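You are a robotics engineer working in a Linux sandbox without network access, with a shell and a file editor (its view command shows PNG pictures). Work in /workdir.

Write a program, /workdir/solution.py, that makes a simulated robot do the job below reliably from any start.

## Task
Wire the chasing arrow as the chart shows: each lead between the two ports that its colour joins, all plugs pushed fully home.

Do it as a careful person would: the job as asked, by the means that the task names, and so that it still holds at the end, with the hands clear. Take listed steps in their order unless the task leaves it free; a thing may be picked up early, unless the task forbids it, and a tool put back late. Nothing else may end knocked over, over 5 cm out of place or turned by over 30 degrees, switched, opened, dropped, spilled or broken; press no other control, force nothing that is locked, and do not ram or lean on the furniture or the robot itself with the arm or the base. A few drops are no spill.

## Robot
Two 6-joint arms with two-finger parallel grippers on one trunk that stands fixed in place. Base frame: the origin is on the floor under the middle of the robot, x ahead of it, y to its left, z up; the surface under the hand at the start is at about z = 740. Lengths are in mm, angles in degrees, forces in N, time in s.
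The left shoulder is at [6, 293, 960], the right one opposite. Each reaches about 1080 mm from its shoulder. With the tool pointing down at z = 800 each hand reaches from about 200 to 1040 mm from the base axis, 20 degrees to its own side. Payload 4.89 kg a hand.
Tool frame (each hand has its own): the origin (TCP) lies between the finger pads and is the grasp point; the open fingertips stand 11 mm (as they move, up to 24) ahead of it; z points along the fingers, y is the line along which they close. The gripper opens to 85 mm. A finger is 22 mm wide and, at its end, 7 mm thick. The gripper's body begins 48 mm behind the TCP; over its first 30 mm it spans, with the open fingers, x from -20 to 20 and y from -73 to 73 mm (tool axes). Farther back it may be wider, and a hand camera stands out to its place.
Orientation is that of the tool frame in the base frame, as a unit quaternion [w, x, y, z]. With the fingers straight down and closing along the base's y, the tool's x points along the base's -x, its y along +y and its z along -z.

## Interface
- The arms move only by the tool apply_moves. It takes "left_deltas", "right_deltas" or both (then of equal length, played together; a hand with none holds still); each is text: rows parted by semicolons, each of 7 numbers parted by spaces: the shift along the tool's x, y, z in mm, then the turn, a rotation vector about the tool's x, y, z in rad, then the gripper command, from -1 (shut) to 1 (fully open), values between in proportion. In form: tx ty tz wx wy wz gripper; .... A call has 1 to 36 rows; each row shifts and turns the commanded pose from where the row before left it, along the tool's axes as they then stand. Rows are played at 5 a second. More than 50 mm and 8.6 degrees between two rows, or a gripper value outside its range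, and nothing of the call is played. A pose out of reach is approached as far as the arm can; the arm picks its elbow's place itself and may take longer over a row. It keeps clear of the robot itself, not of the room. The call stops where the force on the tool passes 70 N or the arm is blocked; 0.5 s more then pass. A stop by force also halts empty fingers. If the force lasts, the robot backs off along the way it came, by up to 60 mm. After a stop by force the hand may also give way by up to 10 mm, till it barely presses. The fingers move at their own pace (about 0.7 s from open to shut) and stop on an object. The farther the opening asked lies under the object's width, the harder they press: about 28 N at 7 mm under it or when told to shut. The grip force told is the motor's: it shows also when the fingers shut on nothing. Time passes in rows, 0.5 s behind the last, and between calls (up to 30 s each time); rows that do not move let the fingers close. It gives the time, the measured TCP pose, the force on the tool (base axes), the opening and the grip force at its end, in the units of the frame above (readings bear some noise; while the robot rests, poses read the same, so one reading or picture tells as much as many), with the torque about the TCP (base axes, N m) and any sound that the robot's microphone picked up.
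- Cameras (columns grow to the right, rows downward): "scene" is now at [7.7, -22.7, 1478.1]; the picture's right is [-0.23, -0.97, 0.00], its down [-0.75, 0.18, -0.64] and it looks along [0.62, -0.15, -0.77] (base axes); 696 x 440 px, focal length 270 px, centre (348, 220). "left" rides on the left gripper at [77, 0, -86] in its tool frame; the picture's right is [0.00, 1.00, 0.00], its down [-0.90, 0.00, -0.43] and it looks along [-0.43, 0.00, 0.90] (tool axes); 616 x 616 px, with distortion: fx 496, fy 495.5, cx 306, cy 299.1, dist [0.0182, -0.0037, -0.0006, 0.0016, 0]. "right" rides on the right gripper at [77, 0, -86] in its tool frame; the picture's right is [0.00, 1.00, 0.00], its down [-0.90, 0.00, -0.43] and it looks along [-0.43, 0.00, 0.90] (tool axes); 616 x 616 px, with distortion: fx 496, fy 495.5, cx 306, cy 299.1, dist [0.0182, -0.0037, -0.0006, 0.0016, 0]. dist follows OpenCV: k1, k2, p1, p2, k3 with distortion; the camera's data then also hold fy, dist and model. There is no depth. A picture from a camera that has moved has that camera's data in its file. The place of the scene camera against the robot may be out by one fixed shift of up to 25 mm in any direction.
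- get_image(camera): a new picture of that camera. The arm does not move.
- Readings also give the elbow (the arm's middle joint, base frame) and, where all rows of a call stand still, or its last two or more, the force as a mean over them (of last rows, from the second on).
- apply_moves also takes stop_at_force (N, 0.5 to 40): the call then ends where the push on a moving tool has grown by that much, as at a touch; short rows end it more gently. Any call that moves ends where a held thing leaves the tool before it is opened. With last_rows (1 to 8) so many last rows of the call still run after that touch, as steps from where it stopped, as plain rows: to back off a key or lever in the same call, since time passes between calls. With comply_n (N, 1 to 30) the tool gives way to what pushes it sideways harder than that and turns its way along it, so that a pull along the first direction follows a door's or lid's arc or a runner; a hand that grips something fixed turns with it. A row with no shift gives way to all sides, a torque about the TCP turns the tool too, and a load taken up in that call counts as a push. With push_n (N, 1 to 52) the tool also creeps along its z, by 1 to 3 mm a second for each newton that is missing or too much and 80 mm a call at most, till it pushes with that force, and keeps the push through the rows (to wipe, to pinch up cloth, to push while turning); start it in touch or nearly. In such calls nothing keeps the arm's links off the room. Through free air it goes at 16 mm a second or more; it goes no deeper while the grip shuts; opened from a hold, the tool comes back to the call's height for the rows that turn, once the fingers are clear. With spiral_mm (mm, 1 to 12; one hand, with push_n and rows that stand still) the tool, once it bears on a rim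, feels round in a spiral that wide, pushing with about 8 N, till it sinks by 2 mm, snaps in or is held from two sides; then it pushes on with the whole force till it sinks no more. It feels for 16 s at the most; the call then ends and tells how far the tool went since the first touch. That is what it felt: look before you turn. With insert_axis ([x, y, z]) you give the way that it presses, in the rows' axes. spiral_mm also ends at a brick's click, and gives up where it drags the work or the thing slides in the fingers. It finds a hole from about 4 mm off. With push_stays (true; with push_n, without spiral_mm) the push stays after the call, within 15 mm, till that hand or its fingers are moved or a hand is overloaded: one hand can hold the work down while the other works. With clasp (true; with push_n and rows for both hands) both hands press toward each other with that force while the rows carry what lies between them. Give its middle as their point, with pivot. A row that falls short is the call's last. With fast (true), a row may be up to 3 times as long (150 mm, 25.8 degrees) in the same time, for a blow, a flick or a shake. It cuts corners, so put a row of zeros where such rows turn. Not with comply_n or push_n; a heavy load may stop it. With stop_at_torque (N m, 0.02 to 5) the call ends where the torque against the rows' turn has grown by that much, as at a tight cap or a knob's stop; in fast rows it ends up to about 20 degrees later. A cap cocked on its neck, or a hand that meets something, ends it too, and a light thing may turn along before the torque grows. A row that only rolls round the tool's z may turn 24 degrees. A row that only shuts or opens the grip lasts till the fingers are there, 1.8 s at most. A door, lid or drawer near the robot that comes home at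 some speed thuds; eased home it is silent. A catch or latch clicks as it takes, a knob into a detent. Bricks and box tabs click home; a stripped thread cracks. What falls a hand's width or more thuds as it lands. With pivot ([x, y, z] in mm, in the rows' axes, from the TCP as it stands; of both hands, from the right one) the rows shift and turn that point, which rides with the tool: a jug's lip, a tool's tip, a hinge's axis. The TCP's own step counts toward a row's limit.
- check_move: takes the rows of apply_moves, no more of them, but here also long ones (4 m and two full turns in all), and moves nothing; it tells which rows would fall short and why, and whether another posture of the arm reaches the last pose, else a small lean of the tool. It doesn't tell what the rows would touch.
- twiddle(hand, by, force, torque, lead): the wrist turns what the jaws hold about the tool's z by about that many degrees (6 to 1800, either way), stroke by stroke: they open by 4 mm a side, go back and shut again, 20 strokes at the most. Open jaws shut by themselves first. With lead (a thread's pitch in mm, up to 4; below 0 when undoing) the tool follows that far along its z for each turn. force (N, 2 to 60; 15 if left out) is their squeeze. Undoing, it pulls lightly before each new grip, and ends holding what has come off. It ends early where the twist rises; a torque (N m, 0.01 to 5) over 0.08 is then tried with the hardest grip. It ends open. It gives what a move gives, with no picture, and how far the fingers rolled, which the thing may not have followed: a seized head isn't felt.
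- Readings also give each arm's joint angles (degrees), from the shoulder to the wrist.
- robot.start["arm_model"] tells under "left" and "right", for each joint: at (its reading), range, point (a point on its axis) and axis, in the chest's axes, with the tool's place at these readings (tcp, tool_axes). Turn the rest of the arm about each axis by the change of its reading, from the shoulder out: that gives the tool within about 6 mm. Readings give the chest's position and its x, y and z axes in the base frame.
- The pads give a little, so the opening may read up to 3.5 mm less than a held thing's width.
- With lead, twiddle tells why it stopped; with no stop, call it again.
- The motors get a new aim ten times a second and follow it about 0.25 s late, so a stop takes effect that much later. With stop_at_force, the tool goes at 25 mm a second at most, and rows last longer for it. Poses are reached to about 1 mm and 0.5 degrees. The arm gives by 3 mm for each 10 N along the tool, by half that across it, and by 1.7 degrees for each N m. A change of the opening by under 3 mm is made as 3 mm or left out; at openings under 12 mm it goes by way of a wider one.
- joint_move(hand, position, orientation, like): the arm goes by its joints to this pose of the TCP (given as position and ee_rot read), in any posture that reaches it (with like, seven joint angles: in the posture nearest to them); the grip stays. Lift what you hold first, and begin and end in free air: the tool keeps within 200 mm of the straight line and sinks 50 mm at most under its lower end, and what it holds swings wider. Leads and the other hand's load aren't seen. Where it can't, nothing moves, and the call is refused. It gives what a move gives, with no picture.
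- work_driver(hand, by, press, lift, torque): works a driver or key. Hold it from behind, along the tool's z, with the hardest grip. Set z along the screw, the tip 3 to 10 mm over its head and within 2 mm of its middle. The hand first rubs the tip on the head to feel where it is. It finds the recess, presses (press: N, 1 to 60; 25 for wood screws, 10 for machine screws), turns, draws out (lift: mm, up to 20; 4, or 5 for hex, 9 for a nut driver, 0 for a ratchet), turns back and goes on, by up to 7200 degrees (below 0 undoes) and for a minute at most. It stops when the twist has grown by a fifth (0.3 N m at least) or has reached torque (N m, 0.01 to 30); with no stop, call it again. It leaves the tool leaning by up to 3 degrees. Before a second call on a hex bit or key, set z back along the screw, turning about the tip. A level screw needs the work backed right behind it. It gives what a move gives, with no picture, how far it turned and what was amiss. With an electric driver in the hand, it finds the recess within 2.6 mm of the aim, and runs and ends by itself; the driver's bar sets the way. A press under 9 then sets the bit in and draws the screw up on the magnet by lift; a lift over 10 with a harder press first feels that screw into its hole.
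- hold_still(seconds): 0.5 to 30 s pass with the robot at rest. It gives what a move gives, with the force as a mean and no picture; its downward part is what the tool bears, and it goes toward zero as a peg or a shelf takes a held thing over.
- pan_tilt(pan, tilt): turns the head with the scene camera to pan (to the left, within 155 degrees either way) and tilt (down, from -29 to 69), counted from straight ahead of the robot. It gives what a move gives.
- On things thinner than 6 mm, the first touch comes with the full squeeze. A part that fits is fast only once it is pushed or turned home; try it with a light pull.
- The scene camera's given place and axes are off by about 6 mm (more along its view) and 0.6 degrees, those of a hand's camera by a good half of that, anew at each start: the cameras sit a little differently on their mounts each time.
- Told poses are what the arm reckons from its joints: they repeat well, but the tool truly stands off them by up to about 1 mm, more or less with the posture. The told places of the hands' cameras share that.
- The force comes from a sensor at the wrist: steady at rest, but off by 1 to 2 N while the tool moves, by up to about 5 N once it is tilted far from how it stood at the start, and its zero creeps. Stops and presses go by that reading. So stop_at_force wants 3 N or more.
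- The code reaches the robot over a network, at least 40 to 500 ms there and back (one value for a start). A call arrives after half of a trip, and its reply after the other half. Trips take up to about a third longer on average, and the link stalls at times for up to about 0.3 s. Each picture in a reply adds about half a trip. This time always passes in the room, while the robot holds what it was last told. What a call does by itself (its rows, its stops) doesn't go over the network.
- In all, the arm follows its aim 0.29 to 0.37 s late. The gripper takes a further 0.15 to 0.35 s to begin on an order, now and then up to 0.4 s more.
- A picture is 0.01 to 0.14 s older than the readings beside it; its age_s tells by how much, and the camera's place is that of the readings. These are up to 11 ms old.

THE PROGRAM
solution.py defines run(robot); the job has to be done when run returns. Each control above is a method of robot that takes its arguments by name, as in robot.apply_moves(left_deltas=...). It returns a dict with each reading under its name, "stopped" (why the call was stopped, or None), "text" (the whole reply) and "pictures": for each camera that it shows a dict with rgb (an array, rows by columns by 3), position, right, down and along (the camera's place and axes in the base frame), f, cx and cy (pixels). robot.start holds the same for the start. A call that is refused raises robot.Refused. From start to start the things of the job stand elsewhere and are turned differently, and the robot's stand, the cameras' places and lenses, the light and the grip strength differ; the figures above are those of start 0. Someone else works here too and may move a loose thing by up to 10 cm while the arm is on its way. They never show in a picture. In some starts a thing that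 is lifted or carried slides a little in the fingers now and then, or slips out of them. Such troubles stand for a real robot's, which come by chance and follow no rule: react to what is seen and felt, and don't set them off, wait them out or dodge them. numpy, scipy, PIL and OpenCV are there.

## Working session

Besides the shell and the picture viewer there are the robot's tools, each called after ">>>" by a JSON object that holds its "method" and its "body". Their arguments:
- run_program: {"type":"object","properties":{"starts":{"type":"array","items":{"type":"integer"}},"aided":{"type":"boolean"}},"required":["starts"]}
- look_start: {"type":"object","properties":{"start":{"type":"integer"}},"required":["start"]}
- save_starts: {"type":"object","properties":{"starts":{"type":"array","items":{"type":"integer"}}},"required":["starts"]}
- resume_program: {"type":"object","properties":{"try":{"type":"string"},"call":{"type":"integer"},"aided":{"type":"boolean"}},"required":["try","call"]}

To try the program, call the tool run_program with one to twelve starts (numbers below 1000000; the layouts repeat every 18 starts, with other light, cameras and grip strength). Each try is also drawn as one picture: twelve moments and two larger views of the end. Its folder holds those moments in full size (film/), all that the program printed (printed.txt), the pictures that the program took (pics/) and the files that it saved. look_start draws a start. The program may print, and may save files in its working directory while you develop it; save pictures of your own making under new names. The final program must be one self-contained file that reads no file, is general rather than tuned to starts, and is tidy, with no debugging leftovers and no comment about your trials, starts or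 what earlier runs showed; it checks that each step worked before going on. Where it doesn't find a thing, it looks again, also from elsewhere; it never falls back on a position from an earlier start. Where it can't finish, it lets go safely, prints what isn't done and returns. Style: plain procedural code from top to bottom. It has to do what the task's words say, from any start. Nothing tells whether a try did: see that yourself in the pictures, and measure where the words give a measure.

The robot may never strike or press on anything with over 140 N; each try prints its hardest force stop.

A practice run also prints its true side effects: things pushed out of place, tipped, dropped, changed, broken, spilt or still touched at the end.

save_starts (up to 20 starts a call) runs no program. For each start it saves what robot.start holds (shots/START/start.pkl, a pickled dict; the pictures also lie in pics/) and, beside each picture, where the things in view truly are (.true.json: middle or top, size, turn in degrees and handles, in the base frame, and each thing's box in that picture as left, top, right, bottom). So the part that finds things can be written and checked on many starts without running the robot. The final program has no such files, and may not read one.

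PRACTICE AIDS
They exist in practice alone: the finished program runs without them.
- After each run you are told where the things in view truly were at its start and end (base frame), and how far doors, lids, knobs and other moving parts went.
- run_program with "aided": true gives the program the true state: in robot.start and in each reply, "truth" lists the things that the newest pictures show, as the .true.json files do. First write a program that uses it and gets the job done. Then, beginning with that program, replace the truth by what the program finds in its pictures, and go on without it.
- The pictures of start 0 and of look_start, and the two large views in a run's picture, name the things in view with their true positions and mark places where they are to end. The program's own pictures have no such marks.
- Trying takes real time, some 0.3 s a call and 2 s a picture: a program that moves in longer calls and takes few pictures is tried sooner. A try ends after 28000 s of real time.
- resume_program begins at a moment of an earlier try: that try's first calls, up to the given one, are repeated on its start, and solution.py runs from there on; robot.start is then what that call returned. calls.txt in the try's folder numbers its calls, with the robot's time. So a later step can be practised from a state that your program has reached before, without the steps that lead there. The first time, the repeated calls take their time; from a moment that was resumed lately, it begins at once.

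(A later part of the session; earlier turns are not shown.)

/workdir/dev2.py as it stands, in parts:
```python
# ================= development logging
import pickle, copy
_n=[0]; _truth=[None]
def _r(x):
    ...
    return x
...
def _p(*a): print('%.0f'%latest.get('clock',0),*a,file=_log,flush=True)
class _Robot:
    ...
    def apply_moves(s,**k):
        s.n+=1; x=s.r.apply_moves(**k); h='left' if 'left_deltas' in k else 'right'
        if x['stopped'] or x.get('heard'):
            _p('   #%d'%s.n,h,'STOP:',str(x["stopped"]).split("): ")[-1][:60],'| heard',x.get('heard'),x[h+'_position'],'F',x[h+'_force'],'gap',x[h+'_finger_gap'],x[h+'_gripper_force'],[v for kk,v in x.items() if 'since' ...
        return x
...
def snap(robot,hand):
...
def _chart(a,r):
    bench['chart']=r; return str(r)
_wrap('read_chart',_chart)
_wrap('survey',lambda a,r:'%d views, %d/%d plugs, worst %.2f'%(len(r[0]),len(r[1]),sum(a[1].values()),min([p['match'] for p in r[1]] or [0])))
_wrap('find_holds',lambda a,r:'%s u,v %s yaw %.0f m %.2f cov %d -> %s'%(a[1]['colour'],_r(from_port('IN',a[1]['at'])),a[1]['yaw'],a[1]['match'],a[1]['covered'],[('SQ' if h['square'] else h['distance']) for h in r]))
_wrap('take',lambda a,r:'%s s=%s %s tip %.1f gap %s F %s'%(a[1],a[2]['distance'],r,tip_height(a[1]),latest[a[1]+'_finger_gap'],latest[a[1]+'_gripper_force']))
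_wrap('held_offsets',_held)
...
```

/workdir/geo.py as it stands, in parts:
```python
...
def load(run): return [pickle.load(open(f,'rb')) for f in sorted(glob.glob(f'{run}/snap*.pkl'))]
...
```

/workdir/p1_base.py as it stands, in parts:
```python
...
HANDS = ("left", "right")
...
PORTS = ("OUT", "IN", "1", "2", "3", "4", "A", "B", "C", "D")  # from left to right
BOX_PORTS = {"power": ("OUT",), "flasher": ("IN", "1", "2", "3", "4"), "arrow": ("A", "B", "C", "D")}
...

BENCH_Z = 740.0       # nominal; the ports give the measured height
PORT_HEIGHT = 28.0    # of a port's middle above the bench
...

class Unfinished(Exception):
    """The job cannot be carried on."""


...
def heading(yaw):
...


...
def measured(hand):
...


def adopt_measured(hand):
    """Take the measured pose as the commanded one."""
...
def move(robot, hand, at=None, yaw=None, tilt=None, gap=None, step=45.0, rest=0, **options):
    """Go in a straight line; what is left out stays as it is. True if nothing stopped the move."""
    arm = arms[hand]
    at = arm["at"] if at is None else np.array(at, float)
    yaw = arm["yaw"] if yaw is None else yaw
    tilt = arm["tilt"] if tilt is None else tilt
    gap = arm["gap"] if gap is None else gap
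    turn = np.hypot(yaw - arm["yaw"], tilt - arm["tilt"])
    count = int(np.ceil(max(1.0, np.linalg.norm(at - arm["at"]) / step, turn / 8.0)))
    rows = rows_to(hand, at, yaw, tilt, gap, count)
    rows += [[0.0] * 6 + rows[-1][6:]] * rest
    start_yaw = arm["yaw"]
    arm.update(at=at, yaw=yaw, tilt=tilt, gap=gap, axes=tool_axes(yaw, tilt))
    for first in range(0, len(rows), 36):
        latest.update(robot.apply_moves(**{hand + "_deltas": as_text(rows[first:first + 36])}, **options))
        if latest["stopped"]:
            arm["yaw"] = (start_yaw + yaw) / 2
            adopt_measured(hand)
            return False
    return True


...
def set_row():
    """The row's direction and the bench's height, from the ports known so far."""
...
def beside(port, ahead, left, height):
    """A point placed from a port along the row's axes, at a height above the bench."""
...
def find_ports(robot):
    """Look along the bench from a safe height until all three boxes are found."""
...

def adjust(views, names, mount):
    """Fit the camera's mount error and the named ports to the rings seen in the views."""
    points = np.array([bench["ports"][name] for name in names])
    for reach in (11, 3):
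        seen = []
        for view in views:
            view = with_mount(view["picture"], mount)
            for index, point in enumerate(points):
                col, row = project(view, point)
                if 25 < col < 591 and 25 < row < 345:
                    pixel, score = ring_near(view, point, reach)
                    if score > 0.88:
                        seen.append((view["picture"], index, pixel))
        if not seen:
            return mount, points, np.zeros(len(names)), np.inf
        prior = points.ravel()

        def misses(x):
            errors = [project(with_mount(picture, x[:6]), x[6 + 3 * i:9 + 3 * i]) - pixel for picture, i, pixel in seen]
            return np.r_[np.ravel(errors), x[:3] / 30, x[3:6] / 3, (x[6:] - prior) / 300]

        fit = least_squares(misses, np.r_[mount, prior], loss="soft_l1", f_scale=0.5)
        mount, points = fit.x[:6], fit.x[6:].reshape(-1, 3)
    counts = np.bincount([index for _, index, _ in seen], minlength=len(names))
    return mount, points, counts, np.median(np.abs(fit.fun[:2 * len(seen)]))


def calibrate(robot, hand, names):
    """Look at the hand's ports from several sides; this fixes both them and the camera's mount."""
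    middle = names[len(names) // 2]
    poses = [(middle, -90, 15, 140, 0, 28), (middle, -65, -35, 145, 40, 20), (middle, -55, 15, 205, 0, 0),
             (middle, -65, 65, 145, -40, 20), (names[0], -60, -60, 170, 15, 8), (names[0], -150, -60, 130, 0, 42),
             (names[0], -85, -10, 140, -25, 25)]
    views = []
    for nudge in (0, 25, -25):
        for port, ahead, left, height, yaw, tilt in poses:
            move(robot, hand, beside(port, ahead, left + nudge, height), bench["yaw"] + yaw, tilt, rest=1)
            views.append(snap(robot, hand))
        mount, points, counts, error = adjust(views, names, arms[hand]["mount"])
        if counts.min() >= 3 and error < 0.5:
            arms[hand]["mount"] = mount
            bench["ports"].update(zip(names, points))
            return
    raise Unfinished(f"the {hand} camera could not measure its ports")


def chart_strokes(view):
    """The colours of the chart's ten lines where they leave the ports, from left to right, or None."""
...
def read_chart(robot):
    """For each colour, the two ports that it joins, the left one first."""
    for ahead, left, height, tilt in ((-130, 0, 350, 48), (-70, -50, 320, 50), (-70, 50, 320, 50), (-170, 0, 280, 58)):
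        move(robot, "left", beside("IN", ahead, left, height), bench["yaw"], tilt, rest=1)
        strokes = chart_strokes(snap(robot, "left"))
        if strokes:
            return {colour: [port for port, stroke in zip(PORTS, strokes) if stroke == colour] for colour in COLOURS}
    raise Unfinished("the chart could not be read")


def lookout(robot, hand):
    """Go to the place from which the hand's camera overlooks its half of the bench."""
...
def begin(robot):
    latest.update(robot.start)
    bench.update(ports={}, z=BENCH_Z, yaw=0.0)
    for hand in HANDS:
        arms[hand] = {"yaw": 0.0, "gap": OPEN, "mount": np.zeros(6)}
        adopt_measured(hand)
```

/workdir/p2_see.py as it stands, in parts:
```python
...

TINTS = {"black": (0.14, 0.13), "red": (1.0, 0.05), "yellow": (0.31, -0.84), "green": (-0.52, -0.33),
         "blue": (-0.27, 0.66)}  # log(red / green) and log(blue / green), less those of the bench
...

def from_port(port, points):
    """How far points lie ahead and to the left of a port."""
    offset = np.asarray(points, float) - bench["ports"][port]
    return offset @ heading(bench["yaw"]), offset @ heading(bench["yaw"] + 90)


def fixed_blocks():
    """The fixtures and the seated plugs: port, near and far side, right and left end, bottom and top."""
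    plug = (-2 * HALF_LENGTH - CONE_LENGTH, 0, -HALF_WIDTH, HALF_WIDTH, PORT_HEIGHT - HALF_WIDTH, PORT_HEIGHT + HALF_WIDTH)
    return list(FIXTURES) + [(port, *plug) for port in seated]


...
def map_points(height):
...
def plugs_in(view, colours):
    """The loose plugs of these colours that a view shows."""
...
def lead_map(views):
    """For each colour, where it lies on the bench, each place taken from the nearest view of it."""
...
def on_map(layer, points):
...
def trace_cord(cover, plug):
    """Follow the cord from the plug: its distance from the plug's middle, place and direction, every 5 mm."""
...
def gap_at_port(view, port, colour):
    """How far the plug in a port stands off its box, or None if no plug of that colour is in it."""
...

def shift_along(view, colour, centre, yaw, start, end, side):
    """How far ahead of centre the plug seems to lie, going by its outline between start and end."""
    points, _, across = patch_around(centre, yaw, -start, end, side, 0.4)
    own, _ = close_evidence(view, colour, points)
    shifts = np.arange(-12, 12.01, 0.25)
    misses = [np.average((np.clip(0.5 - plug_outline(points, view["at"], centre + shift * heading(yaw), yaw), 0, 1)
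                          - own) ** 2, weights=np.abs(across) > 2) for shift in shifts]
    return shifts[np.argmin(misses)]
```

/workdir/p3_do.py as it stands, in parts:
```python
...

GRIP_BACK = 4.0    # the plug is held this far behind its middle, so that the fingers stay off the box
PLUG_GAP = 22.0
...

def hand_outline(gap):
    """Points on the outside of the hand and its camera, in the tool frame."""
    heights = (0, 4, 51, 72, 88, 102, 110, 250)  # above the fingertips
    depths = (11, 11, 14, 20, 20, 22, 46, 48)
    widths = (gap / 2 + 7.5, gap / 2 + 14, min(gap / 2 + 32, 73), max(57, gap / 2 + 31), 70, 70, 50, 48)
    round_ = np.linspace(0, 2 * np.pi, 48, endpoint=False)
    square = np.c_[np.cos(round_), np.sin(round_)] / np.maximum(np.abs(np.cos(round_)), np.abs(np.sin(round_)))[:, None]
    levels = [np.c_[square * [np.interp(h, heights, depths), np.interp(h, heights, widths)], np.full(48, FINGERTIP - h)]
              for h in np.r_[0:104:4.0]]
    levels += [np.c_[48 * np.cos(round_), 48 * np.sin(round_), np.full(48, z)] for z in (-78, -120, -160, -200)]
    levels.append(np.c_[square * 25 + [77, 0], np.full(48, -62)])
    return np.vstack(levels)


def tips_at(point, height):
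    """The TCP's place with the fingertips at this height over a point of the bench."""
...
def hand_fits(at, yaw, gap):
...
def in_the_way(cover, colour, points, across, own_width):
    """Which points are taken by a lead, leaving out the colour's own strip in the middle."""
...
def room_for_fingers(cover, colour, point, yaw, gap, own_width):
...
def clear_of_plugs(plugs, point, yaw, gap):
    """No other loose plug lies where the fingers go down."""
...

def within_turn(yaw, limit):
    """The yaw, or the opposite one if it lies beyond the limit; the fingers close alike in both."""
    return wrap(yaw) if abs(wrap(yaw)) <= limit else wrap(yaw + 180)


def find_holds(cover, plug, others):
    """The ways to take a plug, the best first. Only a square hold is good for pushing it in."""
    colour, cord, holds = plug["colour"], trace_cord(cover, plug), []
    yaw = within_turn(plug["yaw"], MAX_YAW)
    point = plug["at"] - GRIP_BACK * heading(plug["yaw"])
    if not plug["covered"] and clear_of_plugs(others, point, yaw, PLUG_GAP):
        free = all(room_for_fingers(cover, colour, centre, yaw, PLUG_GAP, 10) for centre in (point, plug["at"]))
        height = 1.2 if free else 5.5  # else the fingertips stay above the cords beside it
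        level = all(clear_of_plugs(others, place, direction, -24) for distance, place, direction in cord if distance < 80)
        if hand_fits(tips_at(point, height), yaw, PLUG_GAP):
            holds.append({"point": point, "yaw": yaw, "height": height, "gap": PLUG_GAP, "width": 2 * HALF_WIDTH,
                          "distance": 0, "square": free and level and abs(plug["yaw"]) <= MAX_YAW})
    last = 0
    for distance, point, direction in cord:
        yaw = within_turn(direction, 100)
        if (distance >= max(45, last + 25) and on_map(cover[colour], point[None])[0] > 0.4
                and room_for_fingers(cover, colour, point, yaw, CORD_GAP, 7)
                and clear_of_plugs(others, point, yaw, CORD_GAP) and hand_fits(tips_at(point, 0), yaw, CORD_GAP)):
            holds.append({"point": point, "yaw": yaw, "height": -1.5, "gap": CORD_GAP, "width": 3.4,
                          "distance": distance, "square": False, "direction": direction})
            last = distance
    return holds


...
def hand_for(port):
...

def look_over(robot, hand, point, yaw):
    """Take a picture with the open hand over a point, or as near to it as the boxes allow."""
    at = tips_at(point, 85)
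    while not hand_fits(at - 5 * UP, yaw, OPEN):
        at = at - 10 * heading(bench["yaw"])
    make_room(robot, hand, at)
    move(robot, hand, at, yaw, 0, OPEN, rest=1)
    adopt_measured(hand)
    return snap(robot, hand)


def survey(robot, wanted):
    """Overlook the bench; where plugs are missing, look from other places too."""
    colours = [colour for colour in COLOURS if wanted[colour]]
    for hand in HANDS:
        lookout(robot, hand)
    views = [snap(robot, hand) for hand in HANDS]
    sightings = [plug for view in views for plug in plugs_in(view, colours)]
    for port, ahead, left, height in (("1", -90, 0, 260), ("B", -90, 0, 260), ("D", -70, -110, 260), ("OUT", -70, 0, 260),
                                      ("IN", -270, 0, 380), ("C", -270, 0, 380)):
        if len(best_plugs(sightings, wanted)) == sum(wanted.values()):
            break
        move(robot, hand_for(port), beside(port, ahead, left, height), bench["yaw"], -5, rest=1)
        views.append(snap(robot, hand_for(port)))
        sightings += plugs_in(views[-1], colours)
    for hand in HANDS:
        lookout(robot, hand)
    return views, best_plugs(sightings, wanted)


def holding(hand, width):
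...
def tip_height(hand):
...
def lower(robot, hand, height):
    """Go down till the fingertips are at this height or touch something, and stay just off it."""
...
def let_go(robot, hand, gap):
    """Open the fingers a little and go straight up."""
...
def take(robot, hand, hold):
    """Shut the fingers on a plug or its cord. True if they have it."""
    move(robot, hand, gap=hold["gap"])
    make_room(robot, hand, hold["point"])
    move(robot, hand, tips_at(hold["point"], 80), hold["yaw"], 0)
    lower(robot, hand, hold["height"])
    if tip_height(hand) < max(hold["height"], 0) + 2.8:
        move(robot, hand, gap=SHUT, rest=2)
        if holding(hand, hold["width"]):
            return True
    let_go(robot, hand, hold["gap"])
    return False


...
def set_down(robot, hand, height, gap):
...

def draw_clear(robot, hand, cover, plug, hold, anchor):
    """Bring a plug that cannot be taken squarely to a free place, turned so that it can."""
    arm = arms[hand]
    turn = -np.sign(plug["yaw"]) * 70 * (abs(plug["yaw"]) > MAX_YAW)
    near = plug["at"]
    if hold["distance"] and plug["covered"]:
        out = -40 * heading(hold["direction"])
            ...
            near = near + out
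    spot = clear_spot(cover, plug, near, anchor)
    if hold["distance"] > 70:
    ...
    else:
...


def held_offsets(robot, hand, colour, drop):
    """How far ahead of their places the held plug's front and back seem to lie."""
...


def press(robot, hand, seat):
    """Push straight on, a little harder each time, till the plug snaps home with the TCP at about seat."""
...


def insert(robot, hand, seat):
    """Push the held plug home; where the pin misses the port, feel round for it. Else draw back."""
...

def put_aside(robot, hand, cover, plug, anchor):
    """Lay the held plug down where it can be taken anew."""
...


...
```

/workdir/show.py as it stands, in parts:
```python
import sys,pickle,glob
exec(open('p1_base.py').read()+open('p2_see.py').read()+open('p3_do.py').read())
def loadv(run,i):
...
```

```bash
cd /workdir && ls shots | tr '\n' ' '; python3 - <<'EOF'
import pickle,numpy as np,json,glob
s=pickle.load(open('shots/13/start.pkl','rb'))
print(s.keys())
import pprint; pprint.pprint(s['arm_model'],width=200)
for i in range(18):
    try: s=pickle.load(open(f'shots/{i}/start.pkl','rb'))
    except Exception as e: print(i,e); continue
    print(i,s['chest position'],s['arm_model']['left']['joints'][1]['point'] if 'joints' in s['arm_model']['left'] else '')
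print(glob.glob('shots/13/pics/*'))
pprint.pprint(json.load(open(glob.glob('shots/13/pics/*scene.true.json')[0])),width=250,compact=True)
EOF
```

```text
0 1 10 11 12 13 14 15 16 17 18 19 2 20 21 22 23 24 25 26 27 28 29 3 30 31 32 33 34 35 36 37 38 39 4 40 41 42 43 44 45 46 47 48 49 5 50 51 52 53 54 55 56 57 6 7 8 9 dict_keys(['stopped', 'text', 'clock', 'left_position', 'left_ee_rot', 'left_force', 'left_wrist_torque', 'left_finger_gap', 'left_gripper_force', 'left_joint angles', 'left_elbow', 'right_position', 'right_ee_rot', 'right_force', 'right_wrist_torque', 'right_finger_gap', 'right_gripper_force', 'right_joint angles', 'right_elbow', 'chest position', 'chest axes', 'head pan, tilt', 'pictures', 'arm_model'])
{'left': {'at': [17.23, 8.09, 0.0, 87.89, 96.0, 89.99, 17.24],
          'axis': [[0.0, 0.0, -1.0], [0.2962, 0.9551, 0.0], [0.0, 0.0, 0.0], [0.2962, 0.9551, 0.0], [-0.2962, -0.9551, 0.0], [0.9551, -0.2962, 0.0004], [-0.0003, 0.0003, 1.0]],
          'point': [[60.0, 420.0, 0.0], [19.1, 288.2, 0.0], [19.1, 288.2, 0.0], [115.1, 395.6, 420.8], [487.4, 280.1, 379.9], [449.8, 158.8, 379.9], [545.4, 129.2, 280.0]],
          'range': [[-170.0, 170.0], [-95.0, 112.0], [0.0, 0.0], [2.0, 164.0], [-66.0, 273.0], [-170.0, 170.0], [-175.0, 175.0]],
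          'slides': [False, False, False, False, False, False, False],
          'tcp': [545.4, 129.1, 137.9],
          'tool_axes': [[-1.0, -0.0002, -0.0003], [-0.0002, 1.0, -0.0003], [0.0003, -0.0003, -1.0]]},
 'right': {'at': [-1.29, 6.58, 0.0, 97.75, 104.36, 89.97, -1.19],
           'axis': [[0.0, 0.0, 1.0], [0.0226, 0.9997, 0.0], [0.0, 0.0, 0.0], [0.0226, 0.9997, 0.0], [-0.0226, -0.9997, 0.0], [-0.9997, 0.0226, -0.0005], [0.0005, 0.0005, -1.0]],
           'point': [[60.0, -420.0, 0.0], [63.1, -282.0, 0.0], [63.1, -282.0, 0.0], [108.9, -414.1, 422.2], [488.6, -422.7, 325.2], [491.4, -295.7, 325.2], [591.4, -297.9, 225.2]],
           'range': [[-170.0, 170.0], [-95.0, 112.0], [0.0, 0.0], [2.0, 164.0], [-66.0, 273.0], [-170.0, 170.0], [-175.0, 175.0]],
           'slides': [False, False, False, False, False, False, False],
           'tcp': [591.5, -297.8, 83.2],
           'tool_axes': [[-1.0, 0.0017, -0.0005], [0.0017, 1.0, 0.0005], [0.0005, 0.0005, -1.0]]}}
0 [-0.1, -0.2, 960.3] 
1 [-0.0, -0.0, 960.1] 
2 [0.1, 0.1, 960.1] 
3 [0.1, 0.1, 960.1] 
4 [-0.0, 0.1, 960.0] 
5 [-0.1, -0.0, 959.9] 
6 [-0.2, 0.1, 960.0] 
7 [0.0, -0.1, 960.1] 
8 [-0.1, 0.2, 959.9] 
9 [-0.1, -0.0, 960.1] 
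10 [-0.1, -0.2, 959.9] 
11 [0.0, -0.1, 959.9] 
12 [-0.0, 0.0, 959.9] 
13 [-0.1, -0.0, 960.1] 
14 [-0.1, 0.0, 959.9] 
15 [0.1, -0.1, 960.0] 
16 [-0.1, 0.0, 960.0] 
17 [-0.1, 0.0, 960.1] 
['shots/13/pics/000_scene.png', 'shots/13/pics/000_left.json', 'shots/13/pics/000_left.png', 'shots/13/pics/000_scene.json', 'shots/13/pics/000_scene.true.json', 'shots/13/pics/000_right.true.json', 'shots/13/pics/000_right.png', 'shots/13/pics/000_left.true.json', 'shots/13/pics/000_right.json']
{'things': [{'box': [292, 256, 445, 261], 'centre': [603.0, -111.0, 742.0], 'corners': [[594.0, -346.0, 746.0], [594.0, -346.0, 746.0], [612.0, 124.0, 746.0], [612.0, 124.0, 746.0]], 'name': 'yellow lead', 'top_z': 746.0},
            {'box': [276, 257, 292, 262], 'centre': [613.0, 145.0, 746.0], 'foot_top_z': [740.0, 753.0], 'name': 'yellow plug', 'size': [12.0, 12.0, 46.0], 'tilt': 91, 'yaw': -2.0},
            {'box': [445, 254, 460, 259], 'centre': [593.0, -367.0, 746.0], 'foot_top_z': [740.0, 752.0], 'name': 'yellow plug', 'size': [12.0, 12.0, 46.0], 'tilt': 90, 'yaw': 178.0},
            {'box': [362, 207, 494, 212], 'centre': [811.0, -345.0, 742.0], 'corners': [[793.0, -579.0, 746.0], [793.0, -579.0, 746.0], [834.0, -111.0, 746.0], [834.0, -111.0, 746.0]], 'name': 'blue lead', 'top_z': 746.0},
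            {'box': [349, 205, 362, 210], 'centre': [836.0, -90.0, 746.0], 'foot_top_z': [740.0, 752.0], 'name': 'blue plug', 'size': [12.0, 12.0, 46.0], 'tilt': 90, 'yaw': -4.0},
            {'box': [494, 208, 507, 212], 'centre': [791.0, -600.0, 746.0], 'foot_top_z': [740.0, 752.0], 'name': 'blue plug', 'size': [12.0, 12.0, 46.0], 'tilt': 90, 'yaw': 175.0},
            {'box': [352, 199, 471, 226], 'centre': [808.0, -292.0, 743.0], 'corners': [[744.0, -69.0, 746.0], [851.0, -516.0, 746.0], [851.0, -516.0, 746.0], [744.0, -69.0, 746.0]], 'name': 'red lead', 'top_z': 746.0},
            {'box': [338, 224, 352, 229], 'centre': [742.0, -48.0, 746.0], 'foot_top_z': [740.0, 752.0], 'name': 'red plug', 'size': [12.0, 12.0, 46.0], 'tilt': 90, 'yaw': 6.0},
            {'box': [471, 198, 483, 202], 'centre': [848.0, -537.0, 746.0], 'foot_top_z': [740.0, 752.0], 'name': 'red plug', 'size': [12.0, 12.0, 46.0], 'tilt': 90, 'yaw': 170.0},
            {'box': [332, 212, 468, 226], 'centre': [775.0, -234.0, 743.0], 'corners': [[724.0, -463.0, 746.0], [724.0, -463.0, 746.0], [808.0, -3.0, 746.0], [808.0, -3.0, 746.0]], 'name': 'green lead', 'top_z': 746.0},
            {'box': [319, 212, 332, 217], 'centre': [806.0, 18.0, 746.0], 'foot_top_z': [740.0, 752.0], 'name': 'green plug', 'size': [12.0, 12.0, 46.0], 'tilt': 90, 'yaw': 6.0},
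            {'box': [468, 223, 482, 228], 'centre': [720.0, -484.0, 746.0], 'foot_top_z': [740.0, 752.0], 'name': 'green plug', 'size': [12.0, 12.0, 46.0], 'tilt': 90, 'yaw': 171.0},
            {'box': [247, 239, 285, 273], 'centre': [624.0, 207.0, 742.0], 'corners': [[577.0, 185.0, 742.0], [683.0, 149.0, 746.0], [702.0, 237.0, 746.0], [595.0, 249.0, 742.0]], 'name': 'black lead', 'top_z': 746.0},
            {'box': [257, 229, 263, 240], 'centre': [723.0, 232.0, 746.0], 'foot_top_z': [740.0, 752.0], 'name': 'black plug', 'size': [12.0, 12.0, 46.0], 'tilt': 90, 'yaw': -102.0},
            {'box': [283, 232, 289, 243], 'centre': [704.0, 144.0, 746.0], 'foot_top_z': [740.0, 752.0], 'name': 'black plug', 'size': [12.0, 12.0, 46.0], 'tilt': 90, 'yaw': -102.0}],
 'time_s': 0.0}
```

```bash
cd /workdir && python3 - <<'EOF'
import pickle,numpy as np,json,glob
V={'OUT':140,'IN':0,'1':-55,'2':-91,'3':-127,'4':-163,'A':-310,'B':-370,'C':-430,'D':-490}
ch={'black':('OUT','IN'),'red':('1','B'),'yellow':('2','D'),'green':('3','A'),'blue':('4','C')}
def r(h,p): return np.hypot(p[0]-60,p[1]-(420 if h=='L' else -420))
for i in range(18):
    T={}
    for f in glob.glob(f'shots/{i}/pics/*.true.json'):
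        for t in json.load(open(f))['things']: T[(t['name'],round(t['centre'][1]))]=t
    c=[t for t in T.values() if 'chart' in t['name']]
    if not c: print(i,'nochart'); c=None
    else: c=c[0]['centre']; face=c[0]-175; iny=c[1]+7
    s='%2d '%i+('face %d IN %d '%(face,iny) if c else '')
    for col in ch:
        ps=sorted([t['centre'] for t in T.values() if t['name']==col+' plug'],key=lambda p:-p[1])
        s+=' | '+col[:3]+' '+' '.join('(%d,%d)L%dR%d'%(p[0],p[1],r('L',p),r('R',p)) if k==0 or col=='black' else 'R%d'%r('R',p) for k,p in enumerate(ps))
    print(s)
EOF
```

```text
0 nochart
 0  | bla (611,181)L600R815 (653,101)L673R789 | red (627,-3)L707R703 R598 | yel (446,97)L503R645 R443 | gre (677,-51)L776R718 R697 | blu (531,66)L589R676 R544
 1 face 774 IN 147  | bla (615,217)L590R844 (587,131)L601R762 | red (707,145)L703R858 R645 | yel (429,147)L459R676 R462 | gre (684,7)L748R756 R695 | blu (570,38)L637R685 R509
 2 face 714 IN 7  | bla (577,187)L567R797 (601,100)L628R750 | red (541,-3)L640R636 R538 | yel (505,63)L570R656 R328 | gre (624,-27)L719R687 R577 | blu (434,-19)L576R548 R436
 3 face 764 IN 157  | bla (706,367)L648R1018 (720,278)L675R960 | red (611,288)L566R897 R577 | yel (535,143)L549R736 R443 | gre (630,217)L605R854 R647 | blu (579,26)L651R684 R618
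4 nochart
 4  | bla (668,348)L612R979 (708,267)L665R944 | red (654,283)L609R920 R628 | yel (533,193)L524R774 R463 | gre (719,172)L704R885 R659 | blu (617,184)L604R821 R591
5 nochart
 5  | bla (719,354)L662R1016 (708,264)L666R942 | red (845,255)L802R1035 R700 | yel (613,290)L568R899 R541 | gre (783,173)L764R935 R749 | blu (667,212)L641R876 R559
6 nochart
 6  | bla (665,213)L639R875 (658,123)L667R807 | red (773,-25)L840R815 R755 | yel (471,70)L539R639 R543 | gre (706,50)L744R798 R683 | blu (763,-104)L876R770 R670
 7 face 822 IN 101  | bla (689,258)L649R924 (718,173)L702R885 | red (602,147)L606R784 R609 | yel (485,197)L479R749 R564 | gre (652,143)L653R816 R659 | blu (551,53)L613R681 R565
8 nochart
 8  | bla (720,192)L698R900 (701,104)L714R827 | red (685,-30)L770R736 R647 | yel (582,54)L637R705 R400 | gre (632,67)L672R751 R691 | blu (634,2)L710R712 R510
9 nochart
 9  | bla (745,290)L697R986 (725,203)L699R911 | red (732,99)L744R849 R602 | yel (604,87)L637R743 R496 | gre (779,12)L826R838 R737 | blu (563,5)L652R658 R576
10 face 721 IN 117  | bla (571,295)L526R878 (598,209)L577R827 | red (618,150)L619R797 R624 | yel (540,138)L556R736 R445 | gre (501,142)L521R714 R509 | blu (669,-5)L742R736 R584
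11 face 714 IN 157  | bla (633,345)L577R955 (612,258)L575R874 | red (534,143)L549R735 R501 | yel (446,243)L424R767 R444 | gre (704,106)L716R831 R592 | blu (633,201)L613R844 R617
12 face 775 IN 157  | bla (642,347)L586R962 (672,262)L632R916 | red (672,199)L650R870 R667 | yel (436,195)L438R720 R454 | gre (699,48)L739R792 R688 | blu (569,97)L602R725 R495
13 nochart
13  | bla (723,232)L689R929 (704,144)L700R856 | red (742,-48)L827R776 R796 | yel (613,145)L617R790 R535 | gre (806,18)L847R865 R663 | blu (836,-90)L928R843 R752
14 face 714 IN 157  | bla (618,369)L560R966 (616,279)L573R893 | red (630,195)L612R838 R467 | yel (515,42)L591R648 R546 | gre (558,197)L545R792 R631 | blu (471,111)L514R671 R432
15 face 721 IN -8  | bla (643,103)L663R783 (650,13)L716R731 | red (577,-44)L694R639 R625 | yel (420,-15)L564R541 R455 | gre (667,-42)L762R715 R532 | blu (658,-133)L814R663 R617
16 face 715 IN 110  | bla (547,195)L536R784 (598,122)L615R763 | red (650,141)L652R814 R518 | yel (459,79)L524R638 R378 | gre (679,25)L734R762 R502 | blu (562,24)L639R670 R446
17 nochart
17  | bla (755,448)L695R1111 (747,359)L689R1038 | red (663,265)L622R912 R646 | yel (559,153)L565R759 R538 | gre (765,214)L734R948 R700 | blu (747,84)L764R852 R727
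```

```bash
cd /workdir && grep -n "green" runs/017_start6/log.txt | cut -c1-200; python3 show.py 017_start6 28 29 30 69
```

```text
1:53 #39 v-1 read_chart {'black': ['OUT', 'IN'], 'red': ['1', 'B'], 'yellow': ['2', 'D'], 'green': ['3', 'A'], 'blue': ['4', 'C']}
18:184 #102 v13 find_holds green u,v [-72.05, -514.27] yaw -91 m 0.97 cov 0 -> ['SQ', 45, 70, 95, 120, 170, 195, 220, 245, 270, 295, 320, 345]
23:220 #118 v15 look_at_port ('A', 'green') 0.75 true [801.0, -255.0, 768.0] -90.0 91 port [814.1, -255.3, 768.1]
39:313 #167 v28 find_holds green u,v [-130.51, 11.16] yaw 124 m 0.95 cov 0 -> ['SQ', 45, 135, 390]
44:347 #183 v30 look_at_port ('3', 'green') 0.16 true [801.0, -72.0, 768.0] 65.0 90 port [813.5, -72.5, 768.5]
96:667 #353 v69 look_at_port ('3', 'green') -0.09 true [801.0, -72.0, 768.0] 55.0 90 port [813.5, -72.5, 768.5]
98:673 #358 v71 look_at_port ('A', 'green') 0.62 true [801.0, -255.0, 768.0] -90.0 90 port [814.1, -255.3, 768.1]
```

View /workdir/v/a.png

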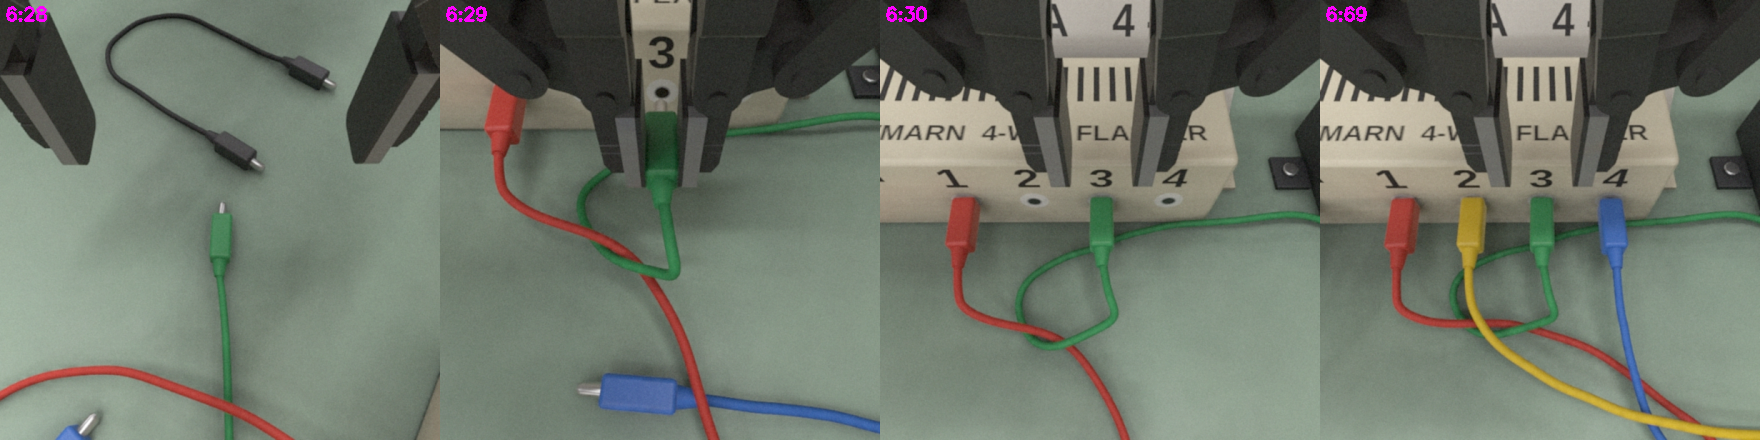

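```bash
cd /workdir && cp p1_base.py v/p1_old.py && cp p2_see.py v/p2_old.py && cp p3_do.py v/p3_old.py && python3 - <<'EOF'
import re
p1=open('p1_base.py').read(); p2=open('p2_see.py').read(); p3=open('p3_do.py').read()
def sub(s,a,b):
    assert s.count(a)==1,(s.count(a),a); return s.replace(a,b)

# ---- constants to the top
i=p2.index('TINTS = {'); j=p2.index('def from_port')
p2=p2[:i]+p2[j:]
i=p3.index('GRIP_BACK = 4.0'); j=p3.index('def hand_outline')
p3=p3[:i]+p3[j:]
i=p1.index('BENCH_Z = 740.0'); j=p1.index('class Unfinished')
p1=p1[:i].rstrip()+'''
# The boxes, their tabs, the sign and the chart: port, near and far side, right and left end, bottom and top.
FIXTURES = (("OUT", 0, 70, -40, 60, 0, 60), ("IN", 0, 70, -190, 30, 0, 60), ("A", 0, 70, -230, 50, 0, 60),
            ("OUT", 25, 45, -62, 82, 0, 5), ("IN", 25, 45, -212, 52, 0, 5), ("A", 25, 45, -252, 72, 0, 5),
            ("A", 34, 70, -230, 50, 0, 192), ("IN", 80, 250, -210, 210, 0, 265))
TINTS = {"black": (0.14, 0.13), "red": (1.0, 0.05), "yellow": (0.31, -0.84), "green": (-0.52, -0.33),
         "blue": (-0.27, 0.66)}  # log(red / green) and log(blue / green), less those of the bench
MAP_AHEAD = np.arange(-470.0, 76.0)  # the bench's map in steps of 1 mm, from the IN port
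MAP_LEFT = np.arange(-770.0, 351.0)

BENCH_Z = 740.0     # nominal; the ports give the measured height
PORT_HEIGHT = 28.0  # of a port's middle above the bench
HOLE_RADIUS = 3.2
HALF_LENGTH = 13.7  # of a plug's square body
HALF_WIDTH = 6.0
PIN_LENGTH = 9.2
CONE_LENGTH = 9.5

REACH = 905.0       # from an arm's first joint, with the fingers down near the bench
MAX_YAW = 135.0
FINGERTIP = 24.0    # ahead of the TCP when the fingers are nearly shut
GRIP_BACK = 4.0     # a plug is held this far behind its middle, so that the fingers stay off the box
SHUT, CORD_GAP, PLUG_GAP, OPEN = 0.0, 16.0, 22.0, 85.0
UP = np.array([0.0, 0.0, 1.0])

arms = {}    # per hand: commanded position, yaw, tilt and gap, the first joint's place, the camera's mount error
bench = {}   # measured: the ports and the hand that serves each, the bench's height, the row's direction
seated = {}  # port: colour of the plug that is home in it
latest = {}  # the robot's last readings


'''+p1[j:]

p1=sub(p1,'''True if nothing stopped the move."""''','''True if the hand got there."""''')
p1=sub(p1,'''        if latest["stopped"]:
            arm["yaw"] = (start_yaw + yaw) / 2
            adopt_measured(hand)
            return False
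    return True
''','''        cut_short = latest["stopped"] or "out of reach" in latest["text"]
        if cut_short:
            break
    if cut_short or np.linalg.norm(measured(hand)[0] - at) > 12:
        arm["yaw"] = (start_yaw + yaw) / 2
        adopt_measured(hand)
        return False
    return True


def other_hand(hand):
    return "right" if hand == "left" else "left"


def spare_reach(hand, points):
    return REACH - np.linalg.norm((points - arms[hand]["base"])[..., :2], axis=-1)


def make_room(robot, hand, point):
    """Move the other hand outward if it is too near to a point that this hand goes to."""
    other, side = other_hand(hand), -1 if hand == "left" else 1
    missing = 240 - side * (arms[other]["at"][1] - point[1])
    if missing > 0:
        move(robot, other, arms[other]["at"] + [0, side * (missing + 30), 0])


def go_to_look(robot, hand, at, yaw, tilt, gap=OPEN):
    make_room(robot, hand, at)
    move(robot, hand, at, yaw, tilt, gap, rest=1)
    adopt_measured(hand)
    return snap(robot, hand)
''')
p1=sub(p1,'''def adjust(views''','''def share_ports():
    """Give each port to a hand: the arrow's to the right one, the others to the left as far as it reaches well."""
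    bench["hands"] = {}
    for port in PORTS:
        left, right = (spare_reach(hand, beside(port, -HALF_LENGTH - GRIP_BACK, 0, 0)) for hand in HANDS)
        bench["hands"][port] = "left" if left > min(right, 15) and port not in BOX_PORTS["arrow"] else "right"


def adjust(views''')
p1=sub(p1,'''def calibrate(robot, hand, names):
    """Look at the hand's ports from several sides; this fixes both them and the camera's mount."""
    middle = names[len(names) // 2]
''','''def calibrate(robot, hand):
    """Look at the hand's ports from several sides; this fixes both them and the camera's mount."""
    names = [port for port in PORTS if bench["hands"][port] == hand]
    middle = "C" if hand == "right" else names[len(names) // 2]
''')
p1=sub(p1,'''            move(robot, hand, beside(port, ahead, left + nudge, height), bench["yaw"] + yaw, tilt, rest=1)
            views.append(snap(robot, hand))
''','''            views.append(go_to_look(robot, hand, beside(port, ahead, left + nudge, height), bench["yaw"] + yaw, tilt))
''')
p1=sub(p1,'''        move(robot, "left", beside("IN", ahead, left, height), bench["yaw"], tilt, rest=1)
        strokes = chart_strokes(snap(robot, "left"))
''','''        strokes = chart_strokes(go_to_look(robot, "left", beside("IN", ahead, left, height), bench["yaw"], tilt))
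''')
p1=sub(p1,'''        adopt_measured(hand)


def begin(robot):
    latest.update(robot.start)
''','''        adopt_measured(hand)


def to_lookouts(robot):
    for hand in sorted(HANDS, key=lambda hand: arms[hand]["at"][2]):
        lookout(robot, hand)


def begin(robot):
    latest.update(robot.start)
    seated.clear()
''')
p1=sub(p1,'''        arms[hand] = {"yaw": 0.0, "gap": OPEN, "mount": np.zeros(6)}
''','''        base = latest["chest position"] + np.array(latest["arm_model"][hand]["point"][0]) @ latest["chest axes"]
        arms[hand] = {"yaw": 0.0, "gap": OPEN, "base": base, "mount": np.zeros(6)}
''')
p2=sub(p2,'''    """The fixtures and the seated plugs: port, near and far side, right and left end, bottom and top."""''','''    """The fixtures and, in the same form, the seated plugs."""''')

# ---- holds
i=p3.index('def find_holds'); j=p3.index('def look_over')
p3=p3[:i]+'''def find_holds(hand, cover, plug, others, wary):
    """The ways to take a plug, the best first. Only a square hold is good for pushing it in."""
    colour, cord, holds = plug["colour"], trace_cord(cover, plug), []
    yaw = within_turn(plug["yaw"], MAX_YAW)
    point = plug["at"] - GRIP_BACK * heading(plug["yaw"])
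    if not plug["covered"] and clear_of_plugs(others, point, yaw, PLUG_GAP):
        free = all(room_for_fingers(cover, colour, centre, yaw, PLUG_GAP, 10) for centre in (point, plug["at"]))
        height = 1.2 if free else 5.5  # else the fingertips stay above the cords beside it
        tilted = wary and any(on_a_plug(others, place) for distance, place, _ in cord if distance < 80)
        if hand_fits(tips_at(point, height), yaw, PLUG_GAP):
            holds.append({"point": point, "yaw": yaw, "height": height, "gap": PLUG_GAP, "width": 2 * HALF_WIDTH,
                          "distance": 0, "square": free and not tilted and abs(plug["yaw"]) <= MAX_YAW})
    last = 0
    for distance, point, direction in cord:
        yaw = within_turn(direction, 100)
        if (distance >= max(45, last + 25) and on_map(cover[colour], point[None])[0] > 0.4
                and room_for_fingers(cover, colour, point, yaw, CORD_GAP, 7)
                and clear_of_plugs(others, point, yaw, CORD_GAP) and hand_fits(tips_at(point, 0), yaw, CORD_GAP)):
            holds.append({"point": point, "yaw": yaw, "height": -1.5, "gap": CORD_GAP, "width": 3.4,
                          "distance": distance, "square": False, "direction": direction})
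            last = distance
    return [hold for hold in holds if spare_reach(hand, hold["point"]) > 0]


def clear_spot(hand, scene, plug, near):
    """A place close to near where the plug can lie with room around it and without straining its cord."""
    points = map_points(HALF_WIDTH)[::2, ::2]
    across = (points - plug["at"]) @ heading(plug["yaw"] + 90)
    room = 2 * ndimage.distance_transform_edt(~in_the_way(scene["cover"], plug["colour"], points, across, 25))
    behind = ndimage.shift(room, 20 * heading(plug["yaw"] - bench["yaw"])[:2], order=0, mode="nearest")
    score = np.minimum(room, 42) + 0.5 * np.minimum(behind, 16) - 0.12 * np.linalg.norm(points - near, axis=2)
    for other in scene["others"]:
        score -= 0.4 * np.maximum(45 - np.linalg.norm(points - 50 * heading(plug["yaw"]) - other["at"], axis=2), 0)
    for place in scene["tried"][-4:]:
        score -= np.maximum(45 - np.linalg.norm(points - place, axis=2), 0)
    if scene["anchor"]:
        anchor = bench["ports"][scene["anchor"]]
        slack = max(np.linalg.norm(bench["ports"][scene["port"]] - anchor), np.linalg.norm(plug["at"] - anchor))
        score -= 0.4 * np.maximum(np.linalg.norm(points - anchor, axis=2) - slack, 0)
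    ahead, left = from_port("IN", points)
    score[(ahead > -80) | (ahead < -340) | (left < MAP_LEFT[0] + 130) | (left > MAP_LEFT[-1] - 70)] = -np.inf
    score[np.minimum(spare_reach(hand, points), spare_reach(bench["hands"][scene["port"]], points)) < 35] = -np.inf
    return points[np.unravel_index(score.argmax(), score.shape)]


# ---------------------------------------------------------------- handling

'''+p3[j:]
p3=sub(p3,'''def within_turn(''','''def on_a_plug(plugs, point):
    return any(abs((point - plug["at"]) @ heading(plug["yaw"])) < HALF_LENGTH + 5
               and abs((point - plug["at"]) @ heading(plug["yaw"] + 90)) < HALF_WIDTH + 3 for plug in plugs)


def within_turn(''')
p3=sub(p3,'''    make_room(robot, hand, at)
    move(robot, hand, at, yaw, 0, OPEN, rest=1)
    adopt_measured(hand)
    return snap(robot, hand)
''','''    return go_to_look(robot, hand, at, yaw, 0)
''')
p3=sub(p3,'''    for hand in HANDS:
        lookout(robot, hand)
    views = [''','''    to_lookouts(robot)
    views = [''')
p3=sub(p3,'''        move(robot, hand_for(port), beside(port, ahead, left, height), bench["yaw"], -5, rest=1)
        views.append(snap(robot, hand_for(port)))
        sightings += plugs_in(views[-1], colours)
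    for hand in HANDS:
        lookout(robot, hand)
''','''        views.append(go_to_look(robot, bench["hands"][port], beside(port, ahead, left, height), bench["yaw"], -5))
        sightings += plugs_in(views[-1], colours)
    to_lookouts(robot)
''')
p3=sub(p3,'''    move(robot, hand, tips_at(hold["point"], 80), hold["yaw"], 0)
    lower(''','''    if not move(robot, hand, tips_at(hold["point"], 80), hold["yaw"], 0):
        return False
    lower(''')
p3=sub(p3,'def draw_clear(robot, hand, cover, plug, hold, anchor):','def draw_clear(robot, hand, scene, plug, hold):')
p3=sub(p3,'spot = clear_spot(cover, plug, near, anchor)','spot = clear_spot(hand, scene, plug, near)')
i=p3.index('def held_offsets'); j=p3.index('def press')
held=p3[i:j]; p3=p3[:i]+p3[j:]
i=p3.index('def put_aside')
p3=p3[:i]+'''def put_aside(robot, hand, scene, colour):
    """Lay the held plug down where it can be taken anew."""
    if holding(hand, 2 * HALF_WIDTH):
        plug = {"colour": colour, "at": arms[hand]["at"], "yaw": arms[hand]["yaw"]}
        carry(robot, hand, clear_spot(hand, scene, plug, plug["at"]), plug["yaw"], 45)
    set_down(robot, hand, 2, PLUG_GAP)


def plug_in(robot, hand, scene, colour):
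    """Carry the held plug to its port and push it home, or else set it down again."""
    arm, port, forward = arms[hand], scene["port"], heading(bench["yaw"])
    drop = tip_height(hand) + FINGERTIP - HALF_WIDTH  # of the plug's middle below the TCP
    seat = bench["ports"][port] - (HALF_LENGTH + GRIP_BACK) * forward + drop * UP
    before = seat - (PIN_LENGTH + 5) * forward
    if (carry(robot, hand, beside(port, -55, 0, 0), bench["yaw"], 45)
            and move(robot, hand, [before[0], before[1], arm["at"][2]], stop_at_force=5)
            and move(robot, hand, before, stop_at_force=5, rest=1) and insert(robot, hand, seat)):
        let_go(robot, hand, PLUG_GAP)
    else:
        put_aside(robot, hand, scene, colour)


def look_at_port(robot, port, colour):
    at = tips_at(beside(port, -HALF_LENGTH - GRIP_BACK, 0, 0), 85)
    return gap_at_port(go_to_look(robot, bench["hands"][port], at, bench["yaw"], 0, PLUG_GAP), port, colour)


def check_port(robot, scene, port, colour):
    """Note whether the port holds its plug fully; one that stands off the box is pushed again or taken out."""
    hand = bench["hands"][port]
    seated.pop(port, None)
    for pushes_left in (2, 1, 0):
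        gap = look_at_port(robot, port, colour)
        if gap is not None and gap < 2:
            seated[port] = colour
        if gap is None or gap < 2 or not pushes_left:
            return
        hold = {"point": beside(port, -gap - HALF_LENGTH - GRIP_BACK, 0, 0), "yaw": bench["yaw"], "gap": PLUG_GAP,
                "height": PORT_HEIGHT - HALF_WIDTH + 1, "width": 2 * HALF_WIDTH}
        if take(robot, hand, hold):
            if insert(robot, hand, arms[hand]["at"] + gap * heading(bench["yaw"])):
                let_go(robot, hand, PLUG_GAP)
            else:
                put_aside(robot, hand, dict(scene, port=port, anchor=None), colour)


# ---------------------------------------------------------------- the job

def port_for(plug, plugs, ports):
    """The free port of the lead's two that this plug is to go to."""
    free = [port for port in ports if port not in seated]
    mates = [other for other in plugs if other is not plug and other["colour"] == plug["colour"]]
    if len(free) == 2 and mates:
        return free[0] if plug["at"][1] > mates[0]["at"][1] else free[1]
    return min(free, key=lambda port: np.linalg.norm(bench["ports"][port] - plug["at"]))


def wire(robot, chart):
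    """Plug by plug, those nearest to the boxes first, before other cords come to lie over them."""
    misses = dict.fromkeys(PORTS, 0)       # in a row, of taking the port's plug
    tried = {port: [] for port in PORTS}   # the places from which its plug was taken
    for _ in range(70):
        wanted = {colour: sum(port not in seated for port in ports) for colour, ports in chart.items()}
        views, plugs = survey(robot, wanted)
        if not plugs:
            raise Unfinished("no loose plug is to be seen")
        for plug in plugs:
            plug["port"] = port_for(plug, plugs, chart[plug["colour"]])
        plug = max(plugs, key=lambda plug: from_port("IN", plug["at"])[0] - 60 * (misses[plug["port"]] // 2)
                   - 1000 * (plug["colour"] == "black"))
        port, colour, others = plug["port"], plug["colour"], [other for other in plugs if other is not plug]
        hand = bench["hands"][port]
        if spare_reach(hand, plug["at"]) < min(8, spare_reach(other_hand(hand), plug["at"])):
            hand = other_hand(hand)

        views.append(look_over(robot, hand, plug["at"] - GRIP_BACK * heading(plug["yaw"]), within_turn(plug["yaw"], MAX_YAW)))
        seen = [other for other in plugs_in(views[-1], [colour]) if np.linalg.norm(other["at"] - plug["at"]) < 20]
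        plug = max(seen, key=lambda plug: plug["match"], default=None)
        scene = {"cover": lead_map(views), "others": others, "port": port, "tried": tried[port],
                 "anchor": next((name for name in chart[colour] if name in seated), None)}
        holds = find_holds(hand, scene["cover"], plug, others, len(tried[port]) % 4 < 3) if plug else []
        hold = holds[misses[port] // 2 % len(holds)] if holds else None
        if not hold or not take(robot, hand, hold):
            misses[port] += 1
            continue
        misses[port] = 0
        tried[port].append(plug["at"])

        if not hold["square"] or hand != bench["hands"][port]:
            draw_clear(robot, hand, scene, plug, hold)
            continue
        plug_in(robot, hand, scene, colour)
        check_port(robot, scene, port, colour)
        if len(seated) == len(PORTS):
            for port in PORTS:
                check_port(robot, scene, port, seated[port])
            if len(seated) == len(PORTS):
                return
    raise Unfinished("too many attempts failed")


def withdraw(robot):
    """Put down whatever is held and take both hands away from the work."""
    for hand in HANDS:
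        adopt_measured(hand)
        if arms[hand]["gap"] == SHUT:
            set_down(robot, hand, 2, PLUG_GAP)
    if "hands" in bench:
        to_lookouts(robot)


def run(robot):
    begin(robot)
    try:
        find_ports(robot)
        share_ports()
        calibrate(robot, "right")
        lookout(robot, "right")
        calibrate(robot, "left")
        set_row()
        wire(robot, read_chart(robot))
        print("All ten plugs are home, as the chart shows.")
    except (Unfinished, robot.Refused) as reason:
        print(f"Stopped: {reason}. No plug is known to be home in:", ", ".join(port for port in PORTS if port not in seated))
    withdraw(robot)
'''
i=p2.index('def shift_along'); shift=p2[i:]; p2=p2[:i].rstrip()+'\n'
open('p1_base.py','w').write(p1); open('p2_see.py','w').write(p2); open('p3_do.py','w').write(p3)

d=open('dev2.py').read()
d=d.replace("import pickle, copy\n","import pickle, copy\n"+shift+"\n\n"+held+'''
_drop=[0,None]
_plug_in=plug_in
def plug_in(robot,hand,scene,colour):
    _drop[:]=[tip_height(hand)+FINGERTIP-HALF_WIDTH,colour]
    _plug_in(robot,hand,scene,colour); _drop[1]=None
_carry=carry
def carry(robot,hand,*a):
    r=_carry(robot,hand,*a)
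    if r and _drop[1] and _truth[0]: held_offsets(robot,hand,_drop[1],_drop[0])
    _drop[1]=None
    return r
''',1)
d=d.replace("a[2]['distance']","a[2].get('distance')")
d=d.replace("if x['stopped'] or x.get('heard'):","if 'out of reach' in x['text']: _p('   #%d'%s.n,h,'SHORT',[l for l in x['text'].split('\\n') if 'out of reach' in l][0][-90:],x[h+'_position'])\n        if x['stopped'] or x.get('heard'):")
d=d.replace("""(a[1]['colour'],_r(from_port('IN',a[1]['at'])),a[1]['yaw'],a[1]['match'],a[1]['covered'],""","""(a[0][0]+' '+a[2]['colour'],_r(from_port('IN',a[2]['at'])),a[2]['yaw'],a[2]['match'],a[2]['covered'],""")
d=d.replace("bench['chart']=r; return str(r)","bench['chart']=r; return str(r)+' '+''.join(h[0] for h in bench['hands'].values())")
open('dev2.py','w').write(d)
EOF
grep -n "hand_for" p*.py dev2.py; cat p1_base.py p2_see.py p3_do.py dev2.py > solution.py; python3 -m pyflakes solution.py 2>/dev/null | head; python3 -c "
import pickle,os
os.chdir('/tmp')
exec(open('/workdir/solution.py').read())
class R: start=pickle.load(open('/workdir/shots/13/start.pkl','rb'))
begin(R); print(arms['left']['base'],arms['right']['base'])"
```

```text
[ 59.9 420.  960.1] [  59.9 -420.   960.1]
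```

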